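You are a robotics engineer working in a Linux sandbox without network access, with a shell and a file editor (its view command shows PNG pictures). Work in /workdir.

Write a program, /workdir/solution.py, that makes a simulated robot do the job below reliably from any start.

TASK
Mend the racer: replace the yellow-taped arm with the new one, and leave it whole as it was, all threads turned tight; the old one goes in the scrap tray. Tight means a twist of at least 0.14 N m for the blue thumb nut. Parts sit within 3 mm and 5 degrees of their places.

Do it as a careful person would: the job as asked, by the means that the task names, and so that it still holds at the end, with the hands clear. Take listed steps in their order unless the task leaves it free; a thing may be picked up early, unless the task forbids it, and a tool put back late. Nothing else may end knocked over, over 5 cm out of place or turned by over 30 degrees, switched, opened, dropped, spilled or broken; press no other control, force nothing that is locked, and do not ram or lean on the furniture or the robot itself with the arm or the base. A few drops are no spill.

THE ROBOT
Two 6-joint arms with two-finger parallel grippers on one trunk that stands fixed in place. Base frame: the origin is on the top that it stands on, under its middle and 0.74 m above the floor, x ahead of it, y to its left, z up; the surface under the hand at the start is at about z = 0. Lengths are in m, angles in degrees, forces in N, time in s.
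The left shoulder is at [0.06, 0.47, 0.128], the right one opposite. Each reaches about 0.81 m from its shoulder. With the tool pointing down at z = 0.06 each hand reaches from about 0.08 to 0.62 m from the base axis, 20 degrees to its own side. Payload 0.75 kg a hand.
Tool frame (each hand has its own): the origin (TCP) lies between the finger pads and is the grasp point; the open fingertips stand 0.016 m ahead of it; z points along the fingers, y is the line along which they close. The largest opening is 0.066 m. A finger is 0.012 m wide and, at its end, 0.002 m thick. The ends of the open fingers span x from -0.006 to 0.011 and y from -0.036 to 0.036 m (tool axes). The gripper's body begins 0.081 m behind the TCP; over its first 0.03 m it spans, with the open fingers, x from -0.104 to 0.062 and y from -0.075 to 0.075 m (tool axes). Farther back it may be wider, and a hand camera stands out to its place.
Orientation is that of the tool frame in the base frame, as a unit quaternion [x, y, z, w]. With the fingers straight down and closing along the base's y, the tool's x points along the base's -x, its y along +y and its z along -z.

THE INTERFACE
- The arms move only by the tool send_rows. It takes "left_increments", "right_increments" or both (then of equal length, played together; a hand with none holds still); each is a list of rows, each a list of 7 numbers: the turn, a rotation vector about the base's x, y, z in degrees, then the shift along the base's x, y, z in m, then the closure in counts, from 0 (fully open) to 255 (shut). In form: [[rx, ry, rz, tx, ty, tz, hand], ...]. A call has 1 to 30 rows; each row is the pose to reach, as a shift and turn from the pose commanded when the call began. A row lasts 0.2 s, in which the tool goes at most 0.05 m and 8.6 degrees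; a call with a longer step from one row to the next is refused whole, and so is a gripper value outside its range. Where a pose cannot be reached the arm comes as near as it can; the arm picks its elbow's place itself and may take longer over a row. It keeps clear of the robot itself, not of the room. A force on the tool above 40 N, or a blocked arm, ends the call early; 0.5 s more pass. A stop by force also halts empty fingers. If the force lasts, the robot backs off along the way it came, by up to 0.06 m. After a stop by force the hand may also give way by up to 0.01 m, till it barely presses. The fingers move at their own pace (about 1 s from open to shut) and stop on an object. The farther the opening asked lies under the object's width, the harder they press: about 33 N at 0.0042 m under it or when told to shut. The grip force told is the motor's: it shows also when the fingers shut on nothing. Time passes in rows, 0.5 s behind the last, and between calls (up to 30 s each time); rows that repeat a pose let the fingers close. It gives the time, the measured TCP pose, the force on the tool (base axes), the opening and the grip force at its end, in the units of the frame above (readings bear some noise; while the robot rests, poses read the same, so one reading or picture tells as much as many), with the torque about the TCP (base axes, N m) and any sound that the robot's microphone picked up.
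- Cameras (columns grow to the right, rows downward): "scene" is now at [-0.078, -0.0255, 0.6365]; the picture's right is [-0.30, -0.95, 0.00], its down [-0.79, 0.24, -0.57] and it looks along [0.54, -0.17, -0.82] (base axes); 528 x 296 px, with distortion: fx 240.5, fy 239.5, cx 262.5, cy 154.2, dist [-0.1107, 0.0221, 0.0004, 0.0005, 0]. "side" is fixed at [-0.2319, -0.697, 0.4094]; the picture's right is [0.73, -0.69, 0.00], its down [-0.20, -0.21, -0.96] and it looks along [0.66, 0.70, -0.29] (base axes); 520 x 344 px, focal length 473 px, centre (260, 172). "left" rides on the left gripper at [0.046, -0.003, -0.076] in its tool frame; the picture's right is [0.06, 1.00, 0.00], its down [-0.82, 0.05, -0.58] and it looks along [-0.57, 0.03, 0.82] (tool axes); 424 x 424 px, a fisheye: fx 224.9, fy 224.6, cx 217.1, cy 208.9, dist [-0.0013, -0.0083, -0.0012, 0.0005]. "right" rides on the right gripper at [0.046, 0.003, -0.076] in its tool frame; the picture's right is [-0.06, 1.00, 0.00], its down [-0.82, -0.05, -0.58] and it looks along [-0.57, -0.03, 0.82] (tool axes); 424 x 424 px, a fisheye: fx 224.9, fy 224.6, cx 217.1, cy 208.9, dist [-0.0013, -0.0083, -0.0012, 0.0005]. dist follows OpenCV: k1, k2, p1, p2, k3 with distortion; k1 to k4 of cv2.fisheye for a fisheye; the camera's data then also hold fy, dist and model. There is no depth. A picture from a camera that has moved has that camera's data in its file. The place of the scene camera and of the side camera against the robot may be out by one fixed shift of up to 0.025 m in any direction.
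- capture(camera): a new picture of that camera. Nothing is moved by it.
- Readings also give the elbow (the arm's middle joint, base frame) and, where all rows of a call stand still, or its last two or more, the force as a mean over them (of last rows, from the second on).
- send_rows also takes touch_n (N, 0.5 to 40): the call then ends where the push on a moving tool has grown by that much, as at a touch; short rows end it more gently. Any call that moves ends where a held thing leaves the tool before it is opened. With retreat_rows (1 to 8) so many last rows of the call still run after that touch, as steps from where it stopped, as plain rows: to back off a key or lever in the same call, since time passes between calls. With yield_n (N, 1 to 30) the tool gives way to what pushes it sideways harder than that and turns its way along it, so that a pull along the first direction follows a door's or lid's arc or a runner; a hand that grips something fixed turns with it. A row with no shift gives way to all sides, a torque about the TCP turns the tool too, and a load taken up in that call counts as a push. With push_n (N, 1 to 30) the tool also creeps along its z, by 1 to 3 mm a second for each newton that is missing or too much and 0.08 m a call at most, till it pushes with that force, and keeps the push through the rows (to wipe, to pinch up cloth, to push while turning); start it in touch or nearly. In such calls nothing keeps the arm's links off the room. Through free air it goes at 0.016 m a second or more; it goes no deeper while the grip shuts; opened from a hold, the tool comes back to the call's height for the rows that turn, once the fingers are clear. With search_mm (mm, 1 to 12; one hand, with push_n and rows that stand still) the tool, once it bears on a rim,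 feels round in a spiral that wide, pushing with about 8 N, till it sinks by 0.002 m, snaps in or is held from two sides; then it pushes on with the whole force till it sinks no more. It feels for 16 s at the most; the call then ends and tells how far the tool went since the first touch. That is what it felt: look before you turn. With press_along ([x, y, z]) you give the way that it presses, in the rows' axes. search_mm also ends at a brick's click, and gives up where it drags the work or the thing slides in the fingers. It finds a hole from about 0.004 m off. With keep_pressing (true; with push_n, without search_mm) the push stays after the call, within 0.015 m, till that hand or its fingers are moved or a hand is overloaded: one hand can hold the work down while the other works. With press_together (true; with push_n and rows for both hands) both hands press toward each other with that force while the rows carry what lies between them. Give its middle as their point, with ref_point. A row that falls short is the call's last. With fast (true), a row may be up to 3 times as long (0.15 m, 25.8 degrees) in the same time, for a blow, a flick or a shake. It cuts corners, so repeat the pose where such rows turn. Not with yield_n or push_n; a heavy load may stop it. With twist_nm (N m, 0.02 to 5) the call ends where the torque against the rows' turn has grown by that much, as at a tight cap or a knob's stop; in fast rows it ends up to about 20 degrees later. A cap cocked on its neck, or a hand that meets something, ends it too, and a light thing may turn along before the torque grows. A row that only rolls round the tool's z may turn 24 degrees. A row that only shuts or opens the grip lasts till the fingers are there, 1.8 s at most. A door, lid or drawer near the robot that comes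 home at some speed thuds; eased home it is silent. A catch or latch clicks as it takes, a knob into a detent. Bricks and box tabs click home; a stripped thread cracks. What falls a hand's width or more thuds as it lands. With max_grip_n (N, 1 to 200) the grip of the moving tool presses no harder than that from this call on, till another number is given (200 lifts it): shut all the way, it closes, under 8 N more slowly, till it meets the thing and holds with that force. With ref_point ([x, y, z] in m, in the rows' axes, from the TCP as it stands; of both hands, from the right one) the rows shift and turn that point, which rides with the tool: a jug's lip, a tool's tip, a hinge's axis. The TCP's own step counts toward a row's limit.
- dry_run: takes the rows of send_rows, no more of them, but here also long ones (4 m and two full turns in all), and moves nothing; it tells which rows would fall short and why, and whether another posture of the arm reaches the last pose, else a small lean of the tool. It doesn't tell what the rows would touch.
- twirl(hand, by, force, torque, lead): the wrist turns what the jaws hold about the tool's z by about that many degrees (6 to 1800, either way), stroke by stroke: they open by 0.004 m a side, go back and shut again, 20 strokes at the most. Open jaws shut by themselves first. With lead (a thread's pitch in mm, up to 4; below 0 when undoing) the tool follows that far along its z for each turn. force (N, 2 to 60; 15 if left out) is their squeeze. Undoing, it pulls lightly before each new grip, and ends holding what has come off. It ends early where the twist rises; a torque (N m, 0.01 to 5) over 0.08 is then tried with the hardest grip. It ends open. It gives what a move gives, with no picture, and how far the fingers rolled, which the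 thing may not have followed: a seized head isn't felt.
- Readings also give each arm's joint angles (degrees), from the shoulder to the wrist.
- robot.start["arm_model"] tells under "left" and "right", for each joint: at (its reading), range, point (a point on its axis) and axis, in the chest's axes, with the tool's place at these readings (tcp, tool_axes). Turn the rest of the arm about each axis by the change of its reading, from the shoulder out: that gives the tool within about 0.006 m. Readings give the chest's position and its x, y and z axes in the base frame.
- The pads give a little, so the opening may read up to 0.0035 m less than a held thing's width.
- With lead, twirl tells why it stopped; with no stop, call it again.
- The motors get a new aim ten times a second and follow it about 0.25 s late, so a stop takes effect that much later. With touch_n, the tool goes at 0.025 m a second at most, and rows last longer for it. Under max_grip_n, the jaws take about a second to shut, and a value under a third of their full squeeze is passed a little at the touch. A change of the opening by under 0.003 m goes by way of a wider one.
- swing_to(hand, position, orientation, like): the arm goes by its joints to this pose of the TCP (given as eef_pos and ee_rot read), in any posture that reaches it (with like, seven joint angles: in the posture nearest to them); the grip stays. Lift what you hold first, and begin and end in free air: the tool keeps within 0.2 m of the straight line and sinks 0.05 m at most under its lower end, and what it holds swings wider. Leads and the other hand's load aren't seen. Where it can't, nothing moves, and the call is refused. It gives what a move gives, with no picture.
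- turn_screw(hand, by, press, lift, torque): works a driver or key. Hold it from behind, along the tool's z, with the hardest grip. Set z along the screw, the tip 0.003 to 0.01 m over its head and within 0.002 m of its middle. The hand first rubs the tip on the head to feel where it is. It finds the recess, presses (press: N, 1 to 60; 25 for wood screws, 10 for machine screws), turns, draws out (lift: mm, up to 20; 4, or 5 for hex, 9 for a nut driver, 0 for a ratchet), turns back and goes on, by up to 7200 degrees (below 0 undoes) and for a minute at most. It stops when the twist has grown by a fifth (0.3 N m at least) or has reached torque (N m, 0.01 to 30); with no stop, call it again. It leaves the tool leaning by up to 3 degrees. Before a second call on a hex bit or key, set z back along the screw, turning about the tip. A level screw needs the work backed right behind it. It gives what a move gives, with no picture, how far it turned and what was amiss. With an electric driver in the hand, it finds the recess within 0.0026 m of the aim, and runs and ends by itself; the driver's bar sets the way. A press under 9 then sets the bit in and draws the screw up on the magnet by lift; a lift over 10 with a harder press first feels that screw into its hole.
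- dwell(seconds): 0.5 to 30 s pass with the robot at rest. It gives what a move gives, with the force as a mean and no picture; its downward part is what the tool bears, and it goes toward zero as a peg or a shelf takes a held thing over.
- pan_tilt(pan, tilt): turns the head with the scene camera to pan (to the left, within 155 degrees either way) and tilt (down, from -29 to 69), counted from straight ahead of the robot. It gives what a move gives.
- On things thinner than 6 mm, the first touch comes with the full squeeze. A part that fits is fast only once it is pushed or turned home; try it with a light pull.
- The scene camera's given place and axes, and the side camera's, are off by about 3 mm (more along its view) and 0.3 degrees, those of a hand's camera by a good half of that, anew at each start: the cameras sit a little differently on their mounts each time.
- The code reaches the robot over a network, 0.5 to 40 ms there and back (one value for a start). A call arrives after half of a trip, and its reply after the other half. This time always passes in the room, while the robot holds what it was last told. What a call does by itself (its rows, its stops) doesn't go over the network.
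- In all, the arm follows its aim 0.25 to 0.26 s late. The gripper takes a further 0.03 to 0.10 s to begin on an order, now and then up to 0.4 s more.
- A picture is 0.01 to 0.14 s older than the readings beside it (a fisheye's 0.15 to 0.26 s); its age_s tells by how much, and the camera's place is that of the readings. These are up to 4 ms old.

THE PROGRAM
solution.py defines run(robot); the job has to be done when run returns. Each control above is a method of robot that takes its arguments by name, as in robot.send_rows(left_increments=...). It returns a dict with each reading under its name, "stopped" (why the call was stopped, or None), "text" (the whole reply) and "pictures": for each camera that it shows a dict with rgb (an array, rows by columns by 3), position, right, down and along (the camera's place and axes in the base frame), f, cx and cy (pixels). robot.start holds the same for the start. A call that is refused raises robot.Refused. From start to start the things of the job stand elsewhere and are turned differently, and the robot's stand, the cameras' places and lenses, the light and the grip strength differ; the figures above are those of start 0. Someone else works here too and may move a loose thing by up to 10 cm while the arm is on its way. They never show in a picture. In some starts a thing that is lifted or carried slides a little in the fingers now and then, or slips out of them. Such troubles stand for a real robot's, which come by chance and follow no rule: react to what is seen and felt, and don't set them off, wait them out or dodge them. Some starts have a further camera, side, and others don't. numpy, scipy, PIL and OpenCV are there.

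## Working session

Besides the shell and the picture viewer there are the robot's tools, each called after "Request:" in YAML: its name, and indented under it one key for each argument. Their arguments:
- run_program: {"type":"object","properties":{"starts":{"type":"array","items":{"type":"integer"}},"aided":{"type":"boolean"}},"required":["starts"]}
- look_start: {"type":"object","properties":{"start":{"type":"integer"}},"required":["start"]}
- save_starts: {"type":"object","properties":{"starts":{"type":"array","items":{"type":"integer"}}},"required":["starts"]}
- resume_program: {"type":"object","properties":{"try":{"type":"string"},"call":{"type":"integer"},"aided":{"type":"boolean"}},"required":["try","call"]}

Start 0 reads:
time_s: 0.0
left_eef_pos: [0.351, 0.0362, 0.2257]
left_ee_rot: [0.003, 1.0, 0.01, -0.006]
left_force: [0.7, -0.6, 0.0]
left_moment: [0.0, 0.02, 0.0]
left_finger_gap: 0.066
left_grip_force: 0.1
left_joint angles: [56.1, 46.4, 0.0, 17.1, 0.0, 117.8, 55.8]
left_elbow: [0.2027, 0.2518, 0.2907]
right_eef_pos: [0.2869, -0.2073, 0.3088]
right_ee_rot: [-0.004, 1.0, -0.005, -0.007]
right_force: [0.6, 1.3, -0.1]
right_moment: [0.01, 0.03, -0.02]
right_finger_gap: 0.0661
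right_grip_force: 0.1
right_joint angles: [49.1, 0.4, 0.0, 74.0, 0.2, 106.6, 48.7]
right_elbow: [0.1024, -0.4242, 0.4277]
chest position: [-0.0, 0.0001, 0.128]
chest axes: [[1.0, 0.0004, 0.0], [-0.0004, 1.0, 0.0], [0.0, 0.0, 1.0]]
head pan, tilt: [-17.3, 55.4]
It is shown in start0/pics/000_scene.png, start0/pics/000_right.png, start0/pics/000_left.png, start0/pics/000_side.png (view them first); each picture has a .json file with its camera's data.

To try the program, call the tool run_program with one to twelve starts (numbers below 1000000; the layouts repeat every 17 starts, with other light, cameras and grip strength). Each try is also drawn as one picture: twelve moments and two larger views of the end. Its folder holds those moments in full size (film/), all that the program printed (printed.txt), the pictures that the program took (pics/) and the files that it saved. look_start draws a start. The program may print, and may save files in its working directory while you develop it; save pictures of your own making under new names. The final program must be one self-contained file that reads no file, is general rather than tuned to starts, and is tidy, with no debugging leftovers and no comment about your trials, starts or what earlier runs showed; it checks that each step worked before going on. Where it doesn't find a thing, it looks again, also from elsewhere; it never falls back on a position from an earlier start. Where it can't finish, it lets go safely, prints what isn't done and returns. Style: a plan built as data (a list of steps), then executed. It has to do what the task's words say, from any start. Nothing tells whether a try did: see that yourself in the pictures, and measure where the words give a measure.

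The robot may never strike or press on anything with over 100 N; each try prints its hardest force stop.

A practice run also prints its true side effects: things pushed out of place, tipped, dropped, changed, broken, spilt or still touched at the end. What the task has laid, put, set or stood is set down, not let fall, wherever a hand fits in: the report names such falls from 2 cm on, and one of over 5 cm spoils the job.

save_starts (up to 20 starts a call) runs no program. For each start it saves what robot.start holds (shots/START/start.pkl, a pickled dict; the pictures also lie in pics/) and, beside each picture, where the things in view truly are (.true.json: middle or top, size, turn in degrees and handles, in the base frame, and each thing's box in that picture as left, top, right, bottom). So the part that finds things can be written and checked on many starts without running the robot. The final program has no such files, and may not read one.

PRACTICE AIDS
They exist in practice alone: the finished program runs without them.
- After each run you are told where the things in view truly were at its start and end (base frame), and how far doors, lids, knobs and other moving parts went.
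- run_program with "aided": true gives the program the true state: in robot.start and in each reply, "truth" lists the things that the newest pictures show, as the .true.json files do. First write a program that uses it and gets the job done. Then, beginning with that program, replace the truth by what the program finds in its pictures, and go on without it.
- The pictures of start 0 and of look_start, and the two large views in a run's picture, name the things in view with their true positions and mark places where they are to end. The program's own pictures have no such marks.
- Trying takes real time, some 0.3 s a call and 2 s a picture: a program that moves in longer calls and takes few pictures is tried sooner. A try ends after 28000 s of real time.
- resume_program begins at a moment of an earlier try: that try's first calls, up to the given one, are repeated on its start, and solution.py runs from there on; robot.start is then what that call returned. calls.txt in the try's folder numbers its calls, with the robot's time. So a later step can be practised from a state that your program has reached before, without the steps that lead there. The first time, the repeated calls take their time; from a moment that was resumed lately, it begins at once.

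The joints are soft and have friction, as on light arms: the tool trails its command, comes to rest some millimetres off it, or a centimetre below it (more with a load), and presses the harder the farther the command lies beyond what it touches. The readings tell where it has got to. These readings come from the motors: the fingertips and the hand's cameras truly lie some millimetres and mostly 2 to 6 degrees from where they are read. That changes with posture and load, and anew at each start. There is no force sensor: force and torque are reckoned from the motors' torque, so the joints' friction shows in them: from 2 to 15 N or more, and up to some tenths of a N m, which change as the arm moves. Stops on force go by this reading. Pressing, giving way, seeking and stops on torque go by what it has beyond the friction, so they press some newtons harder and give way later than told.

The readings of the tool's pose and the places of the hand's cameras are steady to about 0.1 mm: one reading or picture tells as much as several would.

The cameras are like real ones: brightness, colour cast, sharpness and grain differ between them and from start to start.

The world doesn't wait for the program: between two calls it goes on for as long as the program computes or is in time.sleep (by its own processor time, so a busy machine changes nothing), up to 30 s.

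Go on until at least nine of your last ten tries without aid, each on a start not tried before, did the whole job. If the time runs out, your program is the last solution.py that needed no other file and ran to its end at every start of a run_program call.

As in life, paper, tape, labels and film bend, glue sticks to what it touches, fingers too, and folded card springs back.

```bash
cd /workdir; ls -laR . | head -50; nproc; free -g; python3 -c "import cv2, numpy, scipy; print(cv2.__version__, numpy.__version__, scipy.__version__)"; pip list 2>/dev/null | head -80
```

```text
.:
total 16
drwxr-xr-x  4 agent agent 4096 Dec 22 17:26 .
drwxr-xr-x 22 root  root  4096 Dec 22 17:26 ..
drwxr-xr-x  2 agent agent 4096 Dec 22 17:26 pics
drwxr-xr-x  3 agent agent 4096 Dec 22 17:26 start0

./pics:
total 8
drwxr-xr-x 2 agent agent 4096 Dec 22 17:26 .
drwxr-xr-x 4 agent agent 4096 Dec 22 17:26 ..

./start0:
total 12
drwxr-xr-x 3 agent agent 4096 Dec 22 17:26 .
drwxr-xr-x 4 agent agent 4096 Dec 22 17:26 ..
drwxr-xr-x 2 agent agent 4096 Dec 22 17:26 pics

./start0/pics:
total 1068
drwxr-xr-x 2 agent agent   4096 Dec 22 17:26 .
drwxr-xr-x 3 agent agent   4096 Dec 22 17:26 ..
-rw-r--r-- 1 agent agent    276 Jan  1  1970 000_left.json
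-rw-r--r-- 1 agent agent 253486 Jan  1  1970 000_left.png
-rw-r--r-- 1 agent agent    276 Jan  1  1970 000_right.json
-rw-r--r-- 1 agent agent 258223 Jan  1  1970 000_right.png
-rw-r--r-- 1 agent agent    278 Jan  1  1970 000_scene.json
-rw-r--r-- 1 agent agent 247982 Jan  1  1970 000_scene.png
-rw-r--r-- 1 agent agent    197 Jan  1  1970 000_side.json
-rw-r--r-- 1 agent agent 302459 Jan  1  1970 000_side.png
2
               total        used        free      shared  buff/cache   available
Mem:               3           0           3           0           0           3
Swap:              0           0           0
4.12.0 2.3.5 1.16.1
```

View /workdir/start0/pics/000_scene.png

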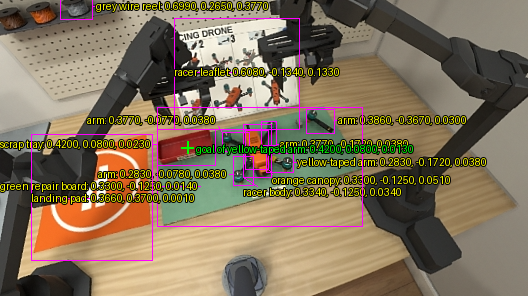

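View /workdir/start0/pics/000_right.png

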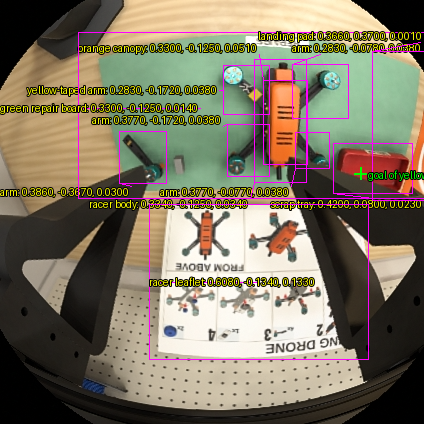

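View /workdir/start0/pics/000_left.png

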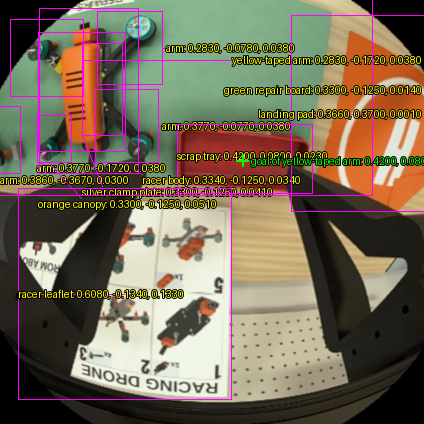

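View /workdir/start0/pics/000_side.png

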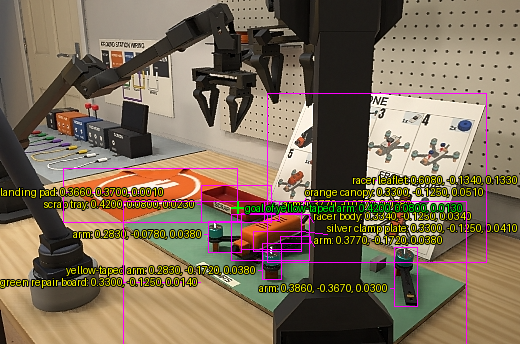

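Request:
save_starts:
  starts: [0,1,2,3,4,5,6,7,8,9,10,11,12,13,14,15,16]

```text
shots/0: start.pkl, pics/000_scene.true.json, pics/000_right.true.json, pics/000_left.true.json, pics/000_side.true.json
shots/1: start.pkl, pics/000_scene.true.json, pics/000_right.true.json, pics/000_left.true.json, pics/000_side.true.json
shots/2: start.pkl, pics/000_scene.true.json, pics/000_right.true.json, pics/000_left.true.json, pics/000_side.true.json
shots/3: start.pkl, pics/000_scene.true.json, pics/000_right.true.json, pics/000_left.true.json, pics/000_side.true.json
shots/4: start.pkl, pics/000_scene.true.json, pics/000_right.true.json, pics/000_left.true.json, pics/000_side.true.json
shots/5: start.pkl, pics/000_scene.true.json, pics/000_right.true.json, pics/000_left.true.json, pics/000_side.true.json
shots/6: start.pkl, pics/000_scene.true.json, pics/000_right.true.json, pics/000_left.true.json, pics/000_side.true.json
shots/7: start.pkl, pics/000_scene.true.json, pics/000_right.true.json, pics/000_left.true.json, pics/000_side.true.json
shots/8: start.pkl, pics/000_scene.true.json, pics/000_right.true.json, pics/000_left.true.json, pics/000_side.true.json
shots/9: start.pkl, pics/000_scene.true.json, pics/000_right.true.json, pics/000_left.true.json, pics/000_side.true.json
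shots/10: start.pkl, pics/000_scene.true.json, pics/000_right.true.json, pics/000_left.true.json, pics/000_side.true.json
shots/11: start.pkl, pics/000_scene.true.json, pics/000_right.true.json, pics/000_left.true.json, pics/000_side.true.json
shots/12: start.pkl, pics/000_scene.true.json, pics/000_right.true.json, pics/000_left.true.json, pics/000_side.true.json
shots/13: start.pkl, pics/000_scene.true.json, pics/000_right.true.json, pics/000_left.true.json, pics/000_side.true.json
shots/14: start.pkl, pics/000_scene.true.json, pics/000_right.true.json, pics/000_left.true.json, pics/000_side.true.json
shots/15: start.pkl, pics/000_scene.true.json, pics/000_right.true.json, pics/000_left.true.json, pics/000_side.true.json
shots/16: start.pkl, pics/000_scene.true.json, pics/000_right.true.json, pics/000_left.true.json, pics/000_side.true.json
```

```bash
cd /workdir; cat start0/pics/*.json; ls -R shots | head -40; cat shots/0/pics/*scene.true.json
```

```text
{"position": [0.3055, 0.0332, 0.3015], "right": [-0.0541, 0.9983, 0.0193], "down": [0.8237, 0.0336, 0.5661], "along": [0.5645, 0.0465, -0.8241], "f": 224.9, "cx": 217.1, "cy": 208.9, "fy": 224.6, "dist": [-0.0013, -0.0083, -0.0012, 0.0005], "model": "fisheye", "age_s": 0.196}{"position": [0.24, -0.204, 0.3873], "right": [0.0526, 0.9985, -0.0119], "down": [0.8246, -0.0367, 0.5645], "along": [0.5632, -0.0396, -0.8253], "f": 224.9, "cx": 217.1, "cy": 208.9, "fy": 224.6, "dist": [-0.0013, -0.0083, -0.0012, 0.0005], "model": "fisheye", "age_s": 0.237}{"position": [-0.078, -0.0255, 0.6365], "right": [-0.2973, -0.9548, 0.0], "down": [-0.7863, 0.2448, -0.5673], "along": [0.5417, -0.1686, -0.8235], "f": 240.5, "cx": 262.5, "cy": 154.2, "fy": 239.5, "dist": [-0.1107, 0.0221, 0.0004, 0.0005, 0], "model": "radial", "age_s": 0.073}{"position":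 [-0.2319, -0.697, 0.4094], "right": [0.7262, -0.6874, 0.0], "down": [-0.199, -0.2103, -0.9572], "along": [0.658, 0.6951, -0.2895], "f": 472.6, "cx": 260.0, "cy": 172.0, "age_s": 0.089}shots:
0
1
10
11
12
13
14
15
16
2
3
4
5
6
7
8
9

shots/0:
pics
start.pkl

shots/0/pics:
000_left.json
000_left.png
000_left.true.json
000_right.json
000_right.png
000_right.true.json
000_scene.json
000_scene.png
000_scene.true.json
000_side.json
000_side.png
000_side.true.json

shots/1:
pics
start.pkl
{"time_s": 0.0, "things": [{"name": "arm", "centre": [0.377, -0.172, 0.038], "size": [0.102, 0.03, 0.057], "yaw": -45.0, "tilt": 0, "foot_top_z": [0.009, 0.066], "box": [261, 121, 276, 145]}, {"name": "arm", "centre": [0.377, -0.077, 0.038], "size": [0.102, 0.03, 0.057], "yaw": 45.0, "tilt": 0, "foot_top_z": [0.009, 0.066], "box": [222, 132, 249, 151]}, {"name": "arm", "centre": [0.283, -0.078, 0.038], "size": [0.102, 0.03, 0.057], "yaw": 135.0, "tilt": 0, "foot_top_z": [0.009, 0.066], "box": [233, 156, 253, 185]}, {"name": "arm", "centre": [0.386, -0.367, 0.03], "size": [0.102, 0.03, 0.057], "yaw": 39.0, "tilt": 13, "foot_top_z": [-0.01, 0.069], "box": [306, 109, 334, 133]}, {"name": "silver clamp plate", "centre": [0.33, -0.125, 0.041], "size": [0.044, 0.116, 0.014], "yaw": -90.0, "tilt": 0, "foot_top_z": [0.034, 0.049]}, {"name": "orange canopy", "centre": [0.33, -0.125, 0.051], "size": [0.044, 0.124, 0.027], "yaw": -90.0, "tilt": 0, "foot_top_z": [0.037, 0.064], "box": [245, 130, 268, 169]}, {"name": "yellow-taped arm", "centre": [0.283, -0.172, 0.038], "size": [0.102, 0.03, 0.057], "yaw": -135.0, "tilt": 0, "foot_top_z": [0.009, 0.066], "box": [266, 153, 293, 172]}, {"name": "scrap", "top": [0.42, 0.08, 0.013], "size": [0.164, 0.074], "yaw": -90.0}, {"name": "scrap tray", "centre": [0.42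, 0.08, 0.023], "size": [0.17, 0.08, 0.028], "yaw": -90.0, "tilt": 0, "foot_top_z": [0.009, 0.037], "box": [157, 129, 215, 165]}, {"name": "racer body", "centre": [0.334, -0.125, 0.034], "size": [0.066, 0.196, 0.05], "yaw": -90.0, "tilt": 0, "foot_top_z": [0.009, 0.059], "box": [243, 124, 271, 177]}, {"name": "green repair board", "centre": [0.33, -0.125, 0.014], "size": [0.6, 0.28, 0.028], "yaw": -90.0, "tilt": 0, "foot_top_z": [0.0, 0.028], "box": [157, 107, 362, 226]}, {"name": "racer leaflet", "centre": [0.608, -0.134, 0.133], "size": [0.42, 0.193, 0.265], "yaw": -91.0, "tilt": 0, "foot_top_z": [0.0, 0.265], "box": [174, 18, 299, 129]}, {"name": "landing pad", "centre": [0.366, 0.37, 0.001], "corners": [[0.208, 0.537, 0.001], [0.205, 0.21, 0.001], [0.535, 0.212, 0.001], [0.53, 0.425, 0.01]], "top_z": 0.012, "own_corners": [[0.208, 0.537, 0.001], [0.205, 0.21, 0.001], [0.535, 0.212, 0.001], [0.425, 0.393, 0.001]], "lies_open": 0.88, "box": [31, 134, 152, 260]}, {"name": "grey wire reel", "centre": [0.699, 0.265, 0.377], "size": [0.058, 0.058, 0.034], "yaw": 90.0, "tilt": 0, "foot_top_z": [0.36, 0.394], "box": [60, -6, 92, 19]}]}
```

```bash
cd /workdir; cat > dump.py <<'E'
import json,glob,pickle
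for s in range(17):
    seen={}
    for f in glob.glob(f'shots/{s}/pics/*.true.json'):
        for t in json.load(open(f))['things']:
            k=(t['name'],tuple(t.get('centre',t.get('top'))))
            seen[k]=t
    print('---',s, [f.split('_')[-1] for f in glob.glob(f'shots/{s}/pics/*.png')])
    for k,t in sorted(seen.items()):
        if 'size' in t and (abs(k[1][1])<0.6): print('  ',k,t.get('yaw'),t.get('tilt'),t['size'])
E
python3 dump.py | grep -v -e reel | head -150
python3 - <<'E'
import pickle
d=pickle.load(open('/workdir/shots/0/start.pkl','rb'))
for k,v in d.items():
    if k=='pictures': print({c:{a:(b.shape if a=='rgb' else b) for a,b in p.items()} for c,p in v.items()})
    else: print(k,v)
E
```

```text
--- 0 ['scene.png', 'left.png', 'right.png', 'side.png']
   ('arm', (0.283, -0.078, 0.038)) 135.0 0 [0.102, 0.03, 0.057]
   ('arm', (0.377, -0.172, 0.038)) -45.0 0 [0.102, 0.03, 0.057]
   ('arm', (0.377, -0.077, 0.038)) 45.0 0 [0.102, 0.03, 0.057]
   ('arm', (0.386, -0.367, 0.03)) 39.0 13 [0.102, 0.03, 0.057]
   ('green repair board', (0.33, -0.125, 0.014)) -90.0 0 [0.6, 0.28, 0.028]
   ('orange canopy', (0.33, -0.125, 0.051)) -90.0 0 [0.044, 0.124, 0.027]
   ('racer body', (0.334, -0.125, 0.034)) -90.0 0 [0.066, 0.196, 0.05]
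   ('racer leaflet', (0.608, -0.134, 0.133)) -91.0 0 [0.42, 0.193, 0.265]
   ('scrap', (0.42, 0.08, 0.013)) -90.0 None [0.164, 0.074]
   ('scrap tray', (0.42, 0.08, 0.023)) -90.0 0 [0.17, 0.08, 0.028]
   ('silver clamp plate', (0.33, -0.125, 0.041)) -90.0 0 [0.044, 0.116, 0.014]
   ('yellow-taped arm', (0.283, -0.172, 0.038)) -135.0 0 [0.102, 0.03, 0.057]
--- 1 ['scene.png', 'left.png', 'right.png', 'side.png']
   ('arm', (0.283, -0.078, 0.038)) 135.0 0 [0.102, 0.03, 0.057]
   ('arm', (0.377, -0.172, 0.038)) -45.0 0 [0.102, 0.03, 0.057]
   ('arm', (0.377, -0.078, 0.038)) 45.0 0 [0.102, 0.03, 0.057]
   ('arm', (0.397, -0.298, 0.038)) -73.0 0 [0.102, 0.03, 0.057]
   ('green repair board', (0.33, -0.125, 0.014)) -90.0 0 [0.6, 0.28, 0.028]
   ('orange canopy', (0.33, -0.125, 0.051)) -90.0 0 [0.044, 0.124, 0.027]
   ('racer body', (0.334, -0.125, 0.034)) -90.0 0 [0.066, 0.196, 0.05]
   ('racer leaflet', (0.607, -0.21, 0.133)) -93.0 0 [0.42, 0.193, 0.265]
   ('scrap', (0.42, 0.08, 0.013)) -90.0 None [0.164, 0.074]
   ('scrap tray', (0.42, 0.08, 0.023)) -90.0 0 [0.17, 0.08, 0.028]
   ('silver clamp plate', (0.33, -0.125, 0.041)) -90.0 0 [0.044, 0.116, 0.014]
   ('yellow-taped arm', (0.283, -0.172, 0.038)) -135.0 0 [0.102, 0.03, 0.057]
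--- 2 ['scene.png', 'left.png', 'right.png', 'side.png']
   ('arm', (0.283, -0.028, 0.038)) 135.0 0 [0.102, 0.03, 0.057]
   ('arm', (0.377, -0.122, 0.038)) -45.0 0 [0.102, 0.03, 0.057]
   ('arm', (0.377, -0.028, 0.038)) 45.0 0 [0.102, 0.03, 0.057]
   ('arm', (0.423, -0.27, 0.038)) 55.0 0 [0.102, 0.03, 0.057]
   ('green repair board', (0.33, -0.075, 0.014)) -90.0 0 [0.6, 0.28, 0.028]
   ('orange canopy', (0.33, -0.075, 0.051)) -90.0 0 [0.044, 0.124, 0.027]
   ('racer body', (0.334, -0.075, 0.034)) -90.0 0 [0.066, 0.196, 0.05]
   ('racer leaflet', (0.602, -0.066, 0.133)) -89.0 0 [0.42, 0.193, 0.265]
   ('scrap', (0.42, 0.13, 0.013)) -90.0 None [0.164, 0.074]
   ('scrap tray', (0.42, 0.13, 0.023)) -90.0 0 [0.17, 0.08, 0.028]
   ('silver clamp plate', (0.33, -0.075, 0.041)) -90.0 0 [0.044, 0.116, 0.014]
   ('yellow-taped arm', (0.283, -0.122, 0.038)) -135.0 0 [0.102, 0.03, 0.057]
--- 3 ['scene.png', 'left.png', 'right.png', 'side.png']
   ('arm', (0.283, -0.078, 0.038)) 135.0 0 [0.102, 0.03, 0.057]
   ('arm', (0.368, -0.371, 0.03)) -168.0 13 [0.102, 0.03, 0.057]
   ('arm', (0.377, -0.172, 0.038)) -45.0 0 [0.102, 0.03, 0.057]
   ('arm', (0.377, -0.078, 0.038)) 45.0 0 [0.102, 0.03, 0.057]
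   ('green repair board', (0.33, -0.125, 0.014)) -90.0 0 [0.6, 0.28, 0.028]
   ('orange canopy', (0.33, -0.125, 0.051)) -90.0 0 [0.044, 0.124, 0.027]
   ('racer body', (0.334, -0.125, 0.034)) -90.0 0 [0.066, 0.196, 0.05]
   ('racer leaflet', (0.594, -0.112, 0.133)) -90.0 0 [0.42, 0.193, 0.265]
   ('scrap', (0.42, 0.08, 0.013)) -90.0 None [0.164, 0.074]
   ('scrap tray', (0.42, 0.08, 0.023)) -90.0 0 [0.17, 0.08, 0.028]
   ('silver clamp plate', (0.33, -0.125, 0.041)) -90.0 0 [0.044, 0.116, 0.014]
   ('yellow-taped arm', (0.283, -0.172, 0.038)) -135.0 0 [0.102, 0.03, 0.057]
--- 4 ['scene.png', 'left.png', 'right.png', 'side.png']
   ('arm', (0.283, 0.022, 0.038)) 135.0 0 [0.102, 0.03, 0.057]
   ('arm', (0.377, -0.072, 0.038)) -45.0 0 [0.102, 0.03, 0.057]
   ('arm', (0.377, 0.023, 0.038)) 45.0 0 [0.102, 0.03, 0.057]
   ('arm', (0.405, -0.199, 0.038)) -109.0 0 [0.102, 0.03, 0.057]
   ('green repair board', (0.33, -0.025, 0.014)) -90.0 0 [0.6, 0.28, 0.028]
   ('orange canopy', (0.33, -0.025, 0.051)) -90.0 0 [0.044, 0.124, 0.027]
   ('racer body', (0.334, -0.025, 0.034)) -90.0 0 [0.066, 0.196, 0.05]
   ('racer leaflet', (0.595, -0.026, 0.133)) -92.0 0 [0.42, 0.193, 0.265]
   ('scrap', (0.42, 0.18, 0.013)) -90.0 None [0.164, 0.074]
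   ('scrap tray', (0.42, 0.18, 0.023)) -90.0 0 [0.17, 0.08, 0.028]
   ('silver clamp plate', (0.33, -0.025, 0.041)) -90.0 0 [0.044, 0.116, 0.014]
   ('yellow-taped arm', (0.283, -0.072, 0.038)) -135.0 0 [0.102, 0.03, 0.057]
--- 5 ['scene.png', 'left.png', 'right.png', 'side.png']
   ('arm', (0.283, -0.078, 0.038)) 135.0 0 [0.102, 0.03, 0.057]
   ('arm', (0.343, -0.398, 0.027)) 86.0 17 [0.102, 0.03, 0.057]
   ('arm', (0.377, -0.172, 0.038)) -45.0 0 [0.102, 0.03, 0.057]
   ('arm', (0.377, -0.078, 0.038)) 45.0 0 [0.102, 0.03, 0.057]
   ('green repair board', (0.33, -0.125, 0.014)) -90.0 0 [0.6, 0.28, 0.028]
   ('orange canopy', (0.33, -0.125, 0.051)) -90.0 0 [0.044, 0.124, 0.027]
   ('racer body', (0.334, -0.125, 0.034)) -90.0 0 [0.066, 0.196, 0.05]
   ('racer leaflet', (0.596, -0.209, 0.133)) -94.0 0 [0.42, 0.193, 0.265]
   ('scrap', (0.42, 0.08, 0.013)) -90.0 None [0.164, 0.074]
   ('scrap tray', (0.42, 0.08, 0.023)) -90.0 0 [0.17, 0.08, 0.028]
   ('silver clamp plate', (0.33, -0.125, 0.041)) -90.0 0 [0.044, 0.116, 0.014]
   ('yellow-taped arm', (0.283, -0.172, 0.038)) -135.0 0 [0.102, 0.03, 0.057]
--- 6 ['scene.png', 'left.png', 'right.png', 'side.png']
   ('arm', (0.283, -0.078, 0.038)) 135.0 0 [0.102, 0.03, 0.057]
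   ('arm', (0.338, -0.339, 0.03)) 171.0 13 [0.102, 0.03, 0.057]
   ('arm', (0.377, -0.172, 0.038)) -45.0 0 [0.102, 0.03, 0.057]
   ('arm', (0.377, -0.077, 0.038)) 45.0 0 [0.102, 0.03, 0.057]
   ('green repair board', (0.33, -0.125, 0.014)) -90.0 0 [0.6, 0.28, 0.028]
   ('orange canopy', (0.33, -0.125, 0.051)) -90.0 0 [0.044, 0.124, 0.027]
   ('racer body', (0.334, -0.125, 0.034)) -90.0 0 [0.066, 0.196, 0.05]
   ('racer leaflet', (0.613, -0.08, 0.133)) -91.0 0 [0.42, 0.193, 0.265]
   ('scrap', (0.42, 0.08, 0.013)) -90.0 None [0.164, 0.074]
   ('scrap tray', (0.42, 0.08, 0.023)) -90.0 0 [0.17, 0.08, 0.028]
   ('silver clamp plate', (0.33, -0.125, 0.041)) -90.0 0 [0.044, 0.116, 0.014]
   ('yellow-taped arm', (0.283, -0.172, 0.038)) -135.0 0 [0.102, 0.03, 0.057]
--- 7 ['scene.png', 'left.png', 'right.png', 'side.png']
   ('arm', (0.235, -0.264, 0.03)) 61.0 13 [0.102, 0.03, 0.057]
   ('arm', (0.283, 0.022, 0.038)) 135.0 0 [0.102, 0.03, 0.057]
   ('arm', (0.377, -0.072, 0.038)) -45.0 0 [0.102, 0.03, 0.057]
   ('arm', (0.377, 0.023, 0.038)) 45.0 0 [0.102, 0.03, 0.057]
   ('green repair board', (0.33, -0.025, 0.014)) -90.0 0 [0.6, 0.28, 0.028]
   ('orange canopy', (0.33, -0.025, 0.051)) -90.0 0 [0.044, 0.124, 0.027]
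   ('racer body', (0.334, -0.025, 0.034)) -90.0 0 [0.066, 0.196, 0.05]
   ('racer leaflet', (0.605, 0.029, 0.133)) -88.0 0 [0.42, 0.193, 0.265]
   ('scrap', (0.42, 0.18, 0.013)) -90.0 None [0.164, 0.074]
   ('scrap tray', (0.42, 0.18, 0.023)) -90.0 0 [0.17, 0.08, 0.028]
   ('silver clamp plate', (0.33, -0.025, 0.041)) -90.0 0 [0.044, 0.116, 0.014]
   ('yellow-taped arm', (0.283, -0.072, 0.038)) -135.0 0 [0.102, 0.03, 0.057]
--- 8 ['scene.png', 'left.png', 'right.png', 'side.png']
   ('arm', (0.283, -0.128, 0.038)) 135.0 0 [0.102, 0.03, 0.057]
   ('arm', (0.377, -0.222, 0.038)) -45.0 0 [0.102, 0.03, 0.057]
   ('arm', (0.377, -0.128, 0.038)) 45.0 0 [0.102, 0.03, 0.057]
   ('arm', (0.466, -0.494, 0.016)) -122.0 93 [0.102, 0.03, 0.057]
   ('green repair board', (0.33, -0.175, 0.014)) -90.0 0 [0.6, 0.28, 0.028]
   ('orange canopy', (0.33, -0.175, 0.051)) -90.0 0 [0.044, 0.124, 0.027]
   ('racer body', (0.334, -0.175, 0.034)) -90.0 0 [0.066, 0.196, 0.05]
   ('racer leaflet', (0.588, -0.165, 0.133)) -89.0 0 [0.42, 0.193, 0.265]
   ('scrap', (0.42, 0.03, 0.013)) -90.0 None [0.164, 0.074]
   ('scrap tray', (0.42, 0.03, 0.023)) -90.0 0 [0.17, 0.08, 0.028]
   ('silver clamp plate', (0.33, -0.175, 0.041)) -90.0 0 [0.044, 0.116, 0.014]
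   ('yellow-taped arm', (0.283, -0.222, 0.038)) -135.0 0 [0.102, 0.03, 0.057]
--- 9 ['scene.png', 'left.png', 'right.png', 'side.png']
   ('arm', (0.118, -0.08, 0.021)) 57.0 13 [0.102, 0.03, 0.057]
   ('arm', (0.283, -0.078, 0.038)) 135.0 0 [0.102, 0.03, 0.057]
   ('arm', (0.377, -0.172, 0.038)) -45.0 0 [0.102, 0.03, 0.057]
   ('arm', (0.377, -0.078, 0.038)) 45.0 0 [0.102, 0.03, 0.057]
   ('green repair board', (0.33, -0.125, 0.014)) -90.0 0 [0.6, 0.28, 0.028]
   ('orange canopy', (0.33, -0.125, 0.051)) -90.0 0 [0.044, 0.124, 0.027]
   ('racer body', (0.334, -0.125, 0.034)) -90.0 0 [0.066, 0.196, 0.05]
   ('racer leaflet', (0.587, -0.138, 0.133)) -90.0 0 [0.42, 0.193, 0.265]
   ('scrap', (0.42, 0.08, 0.013)) -90.0 None [0.164, 0.074]
   ('scrap tray', (0.42, 0.08, 0.023)) -90.0 0 [0.17, 0.08, 0.028]
   ('silver clamp plate', (0.33, -0.125, 0.041)) -90.0 0 [0.044, 0.116, 0.014]
   ('yellow-taped arm', (0.283, -0.172, 0.038)) -135.0 0 [0.102, 0.03, 0.057]
--- 10 ['scene.png', 'left.png', 'right.png', 'side.png']
   ('arm', (0.283, -0.028, 0.038)) 135.0 0 [0.102, 0.03, 0.057]
   ('arm', (0.377, -0.122, 0.038)) -45.0 0 [0.102, 0.03, 0.057]
   ('arm', (0.377, -0.027, 0.038)) 45.0 0 [0.102, 0.03, 0.057]
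   ('arm', (0.4, -0.38, 0.026)) 37.0 19 [0.102, 0.03, 0.057]
   ('green repair board', (0.33, -0.075, 0.014)) -90.0 0 [0.6, 0.28, 0.028]
   ('orange canopy', (0.33, -0.075, 0.051)) -90.0 0 [0.044, 0.124, 0.027]
   ('racer body', (0.334, -0.075, 0.034)) -90.0 0 [0.066, 0.196, 0.05]
   ('racer leaflet', (0.583, -0.049, 0.133)) -90.0 0 [0.42, 0.193, 0.265]
   ('scrap', (0.42, 0.13, 0.013)) -90.0 None [0.164, 0.074]
   ('scrap tray', (0.42, 0.13, 0.023)) -90.0 0 [0.17, 0.08, 0.028]
   ('silver clamp plate', (0.33, -0.075, 0.041)) -90.0 0 [0.044, 0.116, 0.014]
   ('yellow-taped arm', (0.283, -0.122, 0.038)) -135.0 0 [0.102, 0.03, 0.057]
--- 11 ['scene.png', 'left.png', 'right.png', 'side.png']
   ('arm', (0.283, -0.028, 0.038)) 135.0 0 [0.102, 0.03, 0.057]
   ('arm', (0.376, -0.32, 0.03)) -57.0 13 [0.102, 0.03, 0.057]
   ('arm', (0.377, -0.122, 0.038)) -45.0 0 [0.102, 0.03, 0.057]
   ('arm', (0.377, -0.027, 0.038)) 45.0 0 [0.102, 0.03, 0.057]
   ('green repair board', (0.33, -0.075, 0.014)) -90.0 0 [0.6, 0.28, 0.028]
   ('orange canopy', (0.33, -0.075, 0.051)) -90.0 0 [0.044, 0.124, 0.027]
stopped None
text time_s: 0.0
left_eef_pos: [0.351, 0.0362, 0.2257]
left_ee_rot: [0.003, 1.0, 0.01, -0.006]
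left_force: [0.7, -0.6, 0.0]
left_moment: [0.0, 0.02, 0.0]
left_finger_gap: 0.066
left_grip_force: 0.1
left_joint angles: [56.1, 46.4, 0.0, 17.1, 0.0, 117.8, 55.8]
left_elbow: [0.2027, 0.2518, 0.2907]
right_eef_pos: [0.2869, -0.2073, 0.3088]
right_ee_rot: [-0.004, 1.0, -0.005, -0.007]
right_force: [0.6, 1.3, -0.1]
right_moment: [0.01, 0.03, -0.02]
right_finger_gap: 0.0661
right_grip_force: 0.1
right_joint angles: [49.1, 0.4, 0.0, 74.0, 0.2, 106.6, 48.7]
right_elbow: [0.1024, -0.4242, 0.4277]
chest position: [-0.0, 0.0001, 0.128]
chest axes: [[1.0, 0.0004, 0.0], [-0.0004, 1.0, 0.0], [0.0, 0.0, 1.0]]
head pan, tilt: [-17.3, 55.4]
time_s 0.0
left_eef_pos [0.351, 0.0362, 0.2257]
left_ee_rot [0.003, 1.0, 0.01, -0.006]
left_force [0.7, -0.6, 0.0]
left_moment [0.0, 0.02, 0.0]
left_finger_gap 0.066
left_grip_force 0.1
left_joint angles [56.1, 46.4, 0.0, 17.1, 0.0, 117.8, 55.8]
left_elbow [0.2027, 0.2518, 0.2907]
right_eef_pos [0.2869, -0.2073, 0.3088]
right_ee_rot [-0.004, 1.0, -0.005, -0.007]
right_force [0.6, 1.3, -0.1]
right_moment [0.01, 0.03, -0.02]
right_finger_gap 0.0661
right_grip_force 0.1
right_joint angles [49.1, 0.4, 0.0, 74.0, 0.2, 106.6, 48.7]
right_elbow [0.1024, -0.4242, 0.4277]
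chest position [-0.0, 0.0001, 0.128]
chest axes [[1.0, 0.0004, 0.0], [-0.0004, 1.0, 0.0], [0.0, 0.0, 1.0]]
head pan, tilt [-17.3, 55.4]
{'scene': {'position': array([-0.078 , -0.0255,  0.6365]), 'right': array([-0.2973, -0.9548,  0.    ]), 'down': array([-0.7863,  0.2448, -0.5673]), 'along': array([ 0.5417, -0.1686, -0.8235]), 'f': 240.5, 'cx': 262.5, 'cy': 154.2, 'fy': 239.5, 'dist': array([-0.1107,  0.0221,  0.0004,  0.0005,  0.    ]), 'model': 'radial', 'age_s': 0.073, 'rgb': (296, 528, 3)}, 'right': {'position': array([ 0.24  , -0.204 ,  0.3873]), 'right': array([ 0.0526,  0.9985, -0.0119]), 'down': array([ 0.8246, -0.0367,  0.5645]), 'along': array([ 0.5632, -0.0396, -0.8253]), 'f': 224.9, 'cx': 217.1, 'cy': 208.9, 'fy': 224.6, 'dist': array([-0.0013, -0.0083, -0.0012,  0.0005]), 'model': 'fisheye', 'age_s': 0.237, 'rgb': (424, 424, 3)}, 'left': {'position': array([0.3055, 0.0332, 0.3015]), 'right': array([-0.0541,  0.9983,  0.0193]), 'down': array([0.8237, 0.0336, 0.5661]), 'along': array([ 0.5645,  0.0465, -0.8241]), 'f': 224.9, 'cx': 217.1, 'cy': 208.9, 'fy': 224.6, 'dist': array([-0.0013, -0.0083, -0.0012,  0.0005]), 'model': 'fisheye', 'age_s': 0.196, 'rgb': (424, 424, 3)}, 'side': {'position': array([-0.2319, -0.697 ,  0.4094]), 'right': array([ 0.7262, -0.6874,  0.    ]), 'down': array([-0.199 , -0.2103, -0.9572]), 'along': array([ 0.658 ,  0.6951, -0.2895]), 'f': 472.6, 'cx': 260.0, 'cy': 172.0, 'age_s': 0.089, 'rgb': (344, 520, 3)}}
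arm_model {'left': {'at': [56.15, 46.45, 0.0, 17.09, 0.01, 117.77, 55.76], 'range': [[-175.0, 175.0], [-104.0, 70.0], [0.0, 0.0], [2.0, 178.0], [-175.0, 175.0], [-105.0, 126.0], [-175.0, 175.0]], 'point': [[0.06, 0.47, -0.048], [0.06, 0.47, 0.0], [0.06, 0.47, 0.0], [0.204, 0.2554, 0.1636], [0.3037, 0.1067, 0.2527], [0.3536, 0.0323, 0.2973], [0.3523, 0.0343, 0.1926]], 'axis': [[0.0, 0.0, -1.0], [0.8305, 0.5571, 0.0], [0.0, 0.0, 0.0], [0.8305, 0.5571, 0.0], [-0.4987, 0.7434, -0.4457], [0.8305, 0.557, -0.0001], [0.0128, -0.0188, 0.9997]], 'slides': [False, False, False, False, False, False, False], 'tcp': [0.3511, 0.0361, 0.0976], 'tool_axes': [[-0.9999, 0.0059, 0.0121], [0.0061, 0.9998, 0.0188], [-0.012, 0.0188, -0.9998]]}, 'right': {'at': [49.1, 0.38, 0.0, 74.0, 0.2, 106.65, 48.73], 'range': [[-175.0, 175.0], [-104.0, 70.0], [0.0, 0.0], [2.0, 178.0], [-175.0, 175.0], [-105.0, 126.0], [-175.0, 175.0]], 'point': [[0.06, -0.47, -0.048], [0.06, -0.47, 0.0], [0.06, -0.47, 0.0], [0.1003, -0.4235, 0.2996], [0.2264, -0.2779, 0.3535], [0.2895, -0.2051, 0.3804], [0.288, -0.2063, 0.2757]], 'axis': [[0.0, 0.0, 1.0], [-0.7559, 0.6547, 0.0], [0.0, 0.0, 0.0], [-0.7559, 0.6547, 0.0], [0.6305, 0.728, 0.2693], [-0.7565, 0.654, 0.0034], [-0.0143, -0.0113, -0.9998]], 'slides': [False, False, False, False, False, False, False], 'tcp': [0.2867, -0.2073, 0.1807], 'tool_axes': [[-0.9999, -0.0067, 0.0136], [-0.0068, 0.9999, -0.0112], [-0.0135, -0.0113, -0.9998]]}}
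```

```bash
cd /workdir; mkdir -p v; python3 - <<'E'
import cv2,numpy as np
ims=[cv2.imread(f'shots/{s}/pics/000_scene.png') for s in range(17)]
print([i.shape for i in ims])
ims=[cv2.resize(i,(528,296)) for i in ims]
ims.append(ims[0]*0)
cv2.imwrite('v/a.png',np.vstack([np.hstack(ims[i*3:i*3+3]) for i in range(6)]))
im=cv2.imread('shots/0/pics/000_right.png')
cv2.imwrite('v/b.png',cv2.resize(im,None,fx=3,fy=3,interpolation=cv2.INTER_CUBIC))
E
```

```text
[(296, 528, 3), (296, 528, 3), (296, 528, 3), (296, 528, 3), (296, 528, 3), (296, 528, 3), (296, 528, 3), (296, 528, 3), (296, 528, 3), (296, 528, 3), (296, 528, 3), (296, 528, 3), (296, 528, 3), (296, 528, 3), (296, 528, 3), (296, 528, 3), (296, 528, 3)]
```

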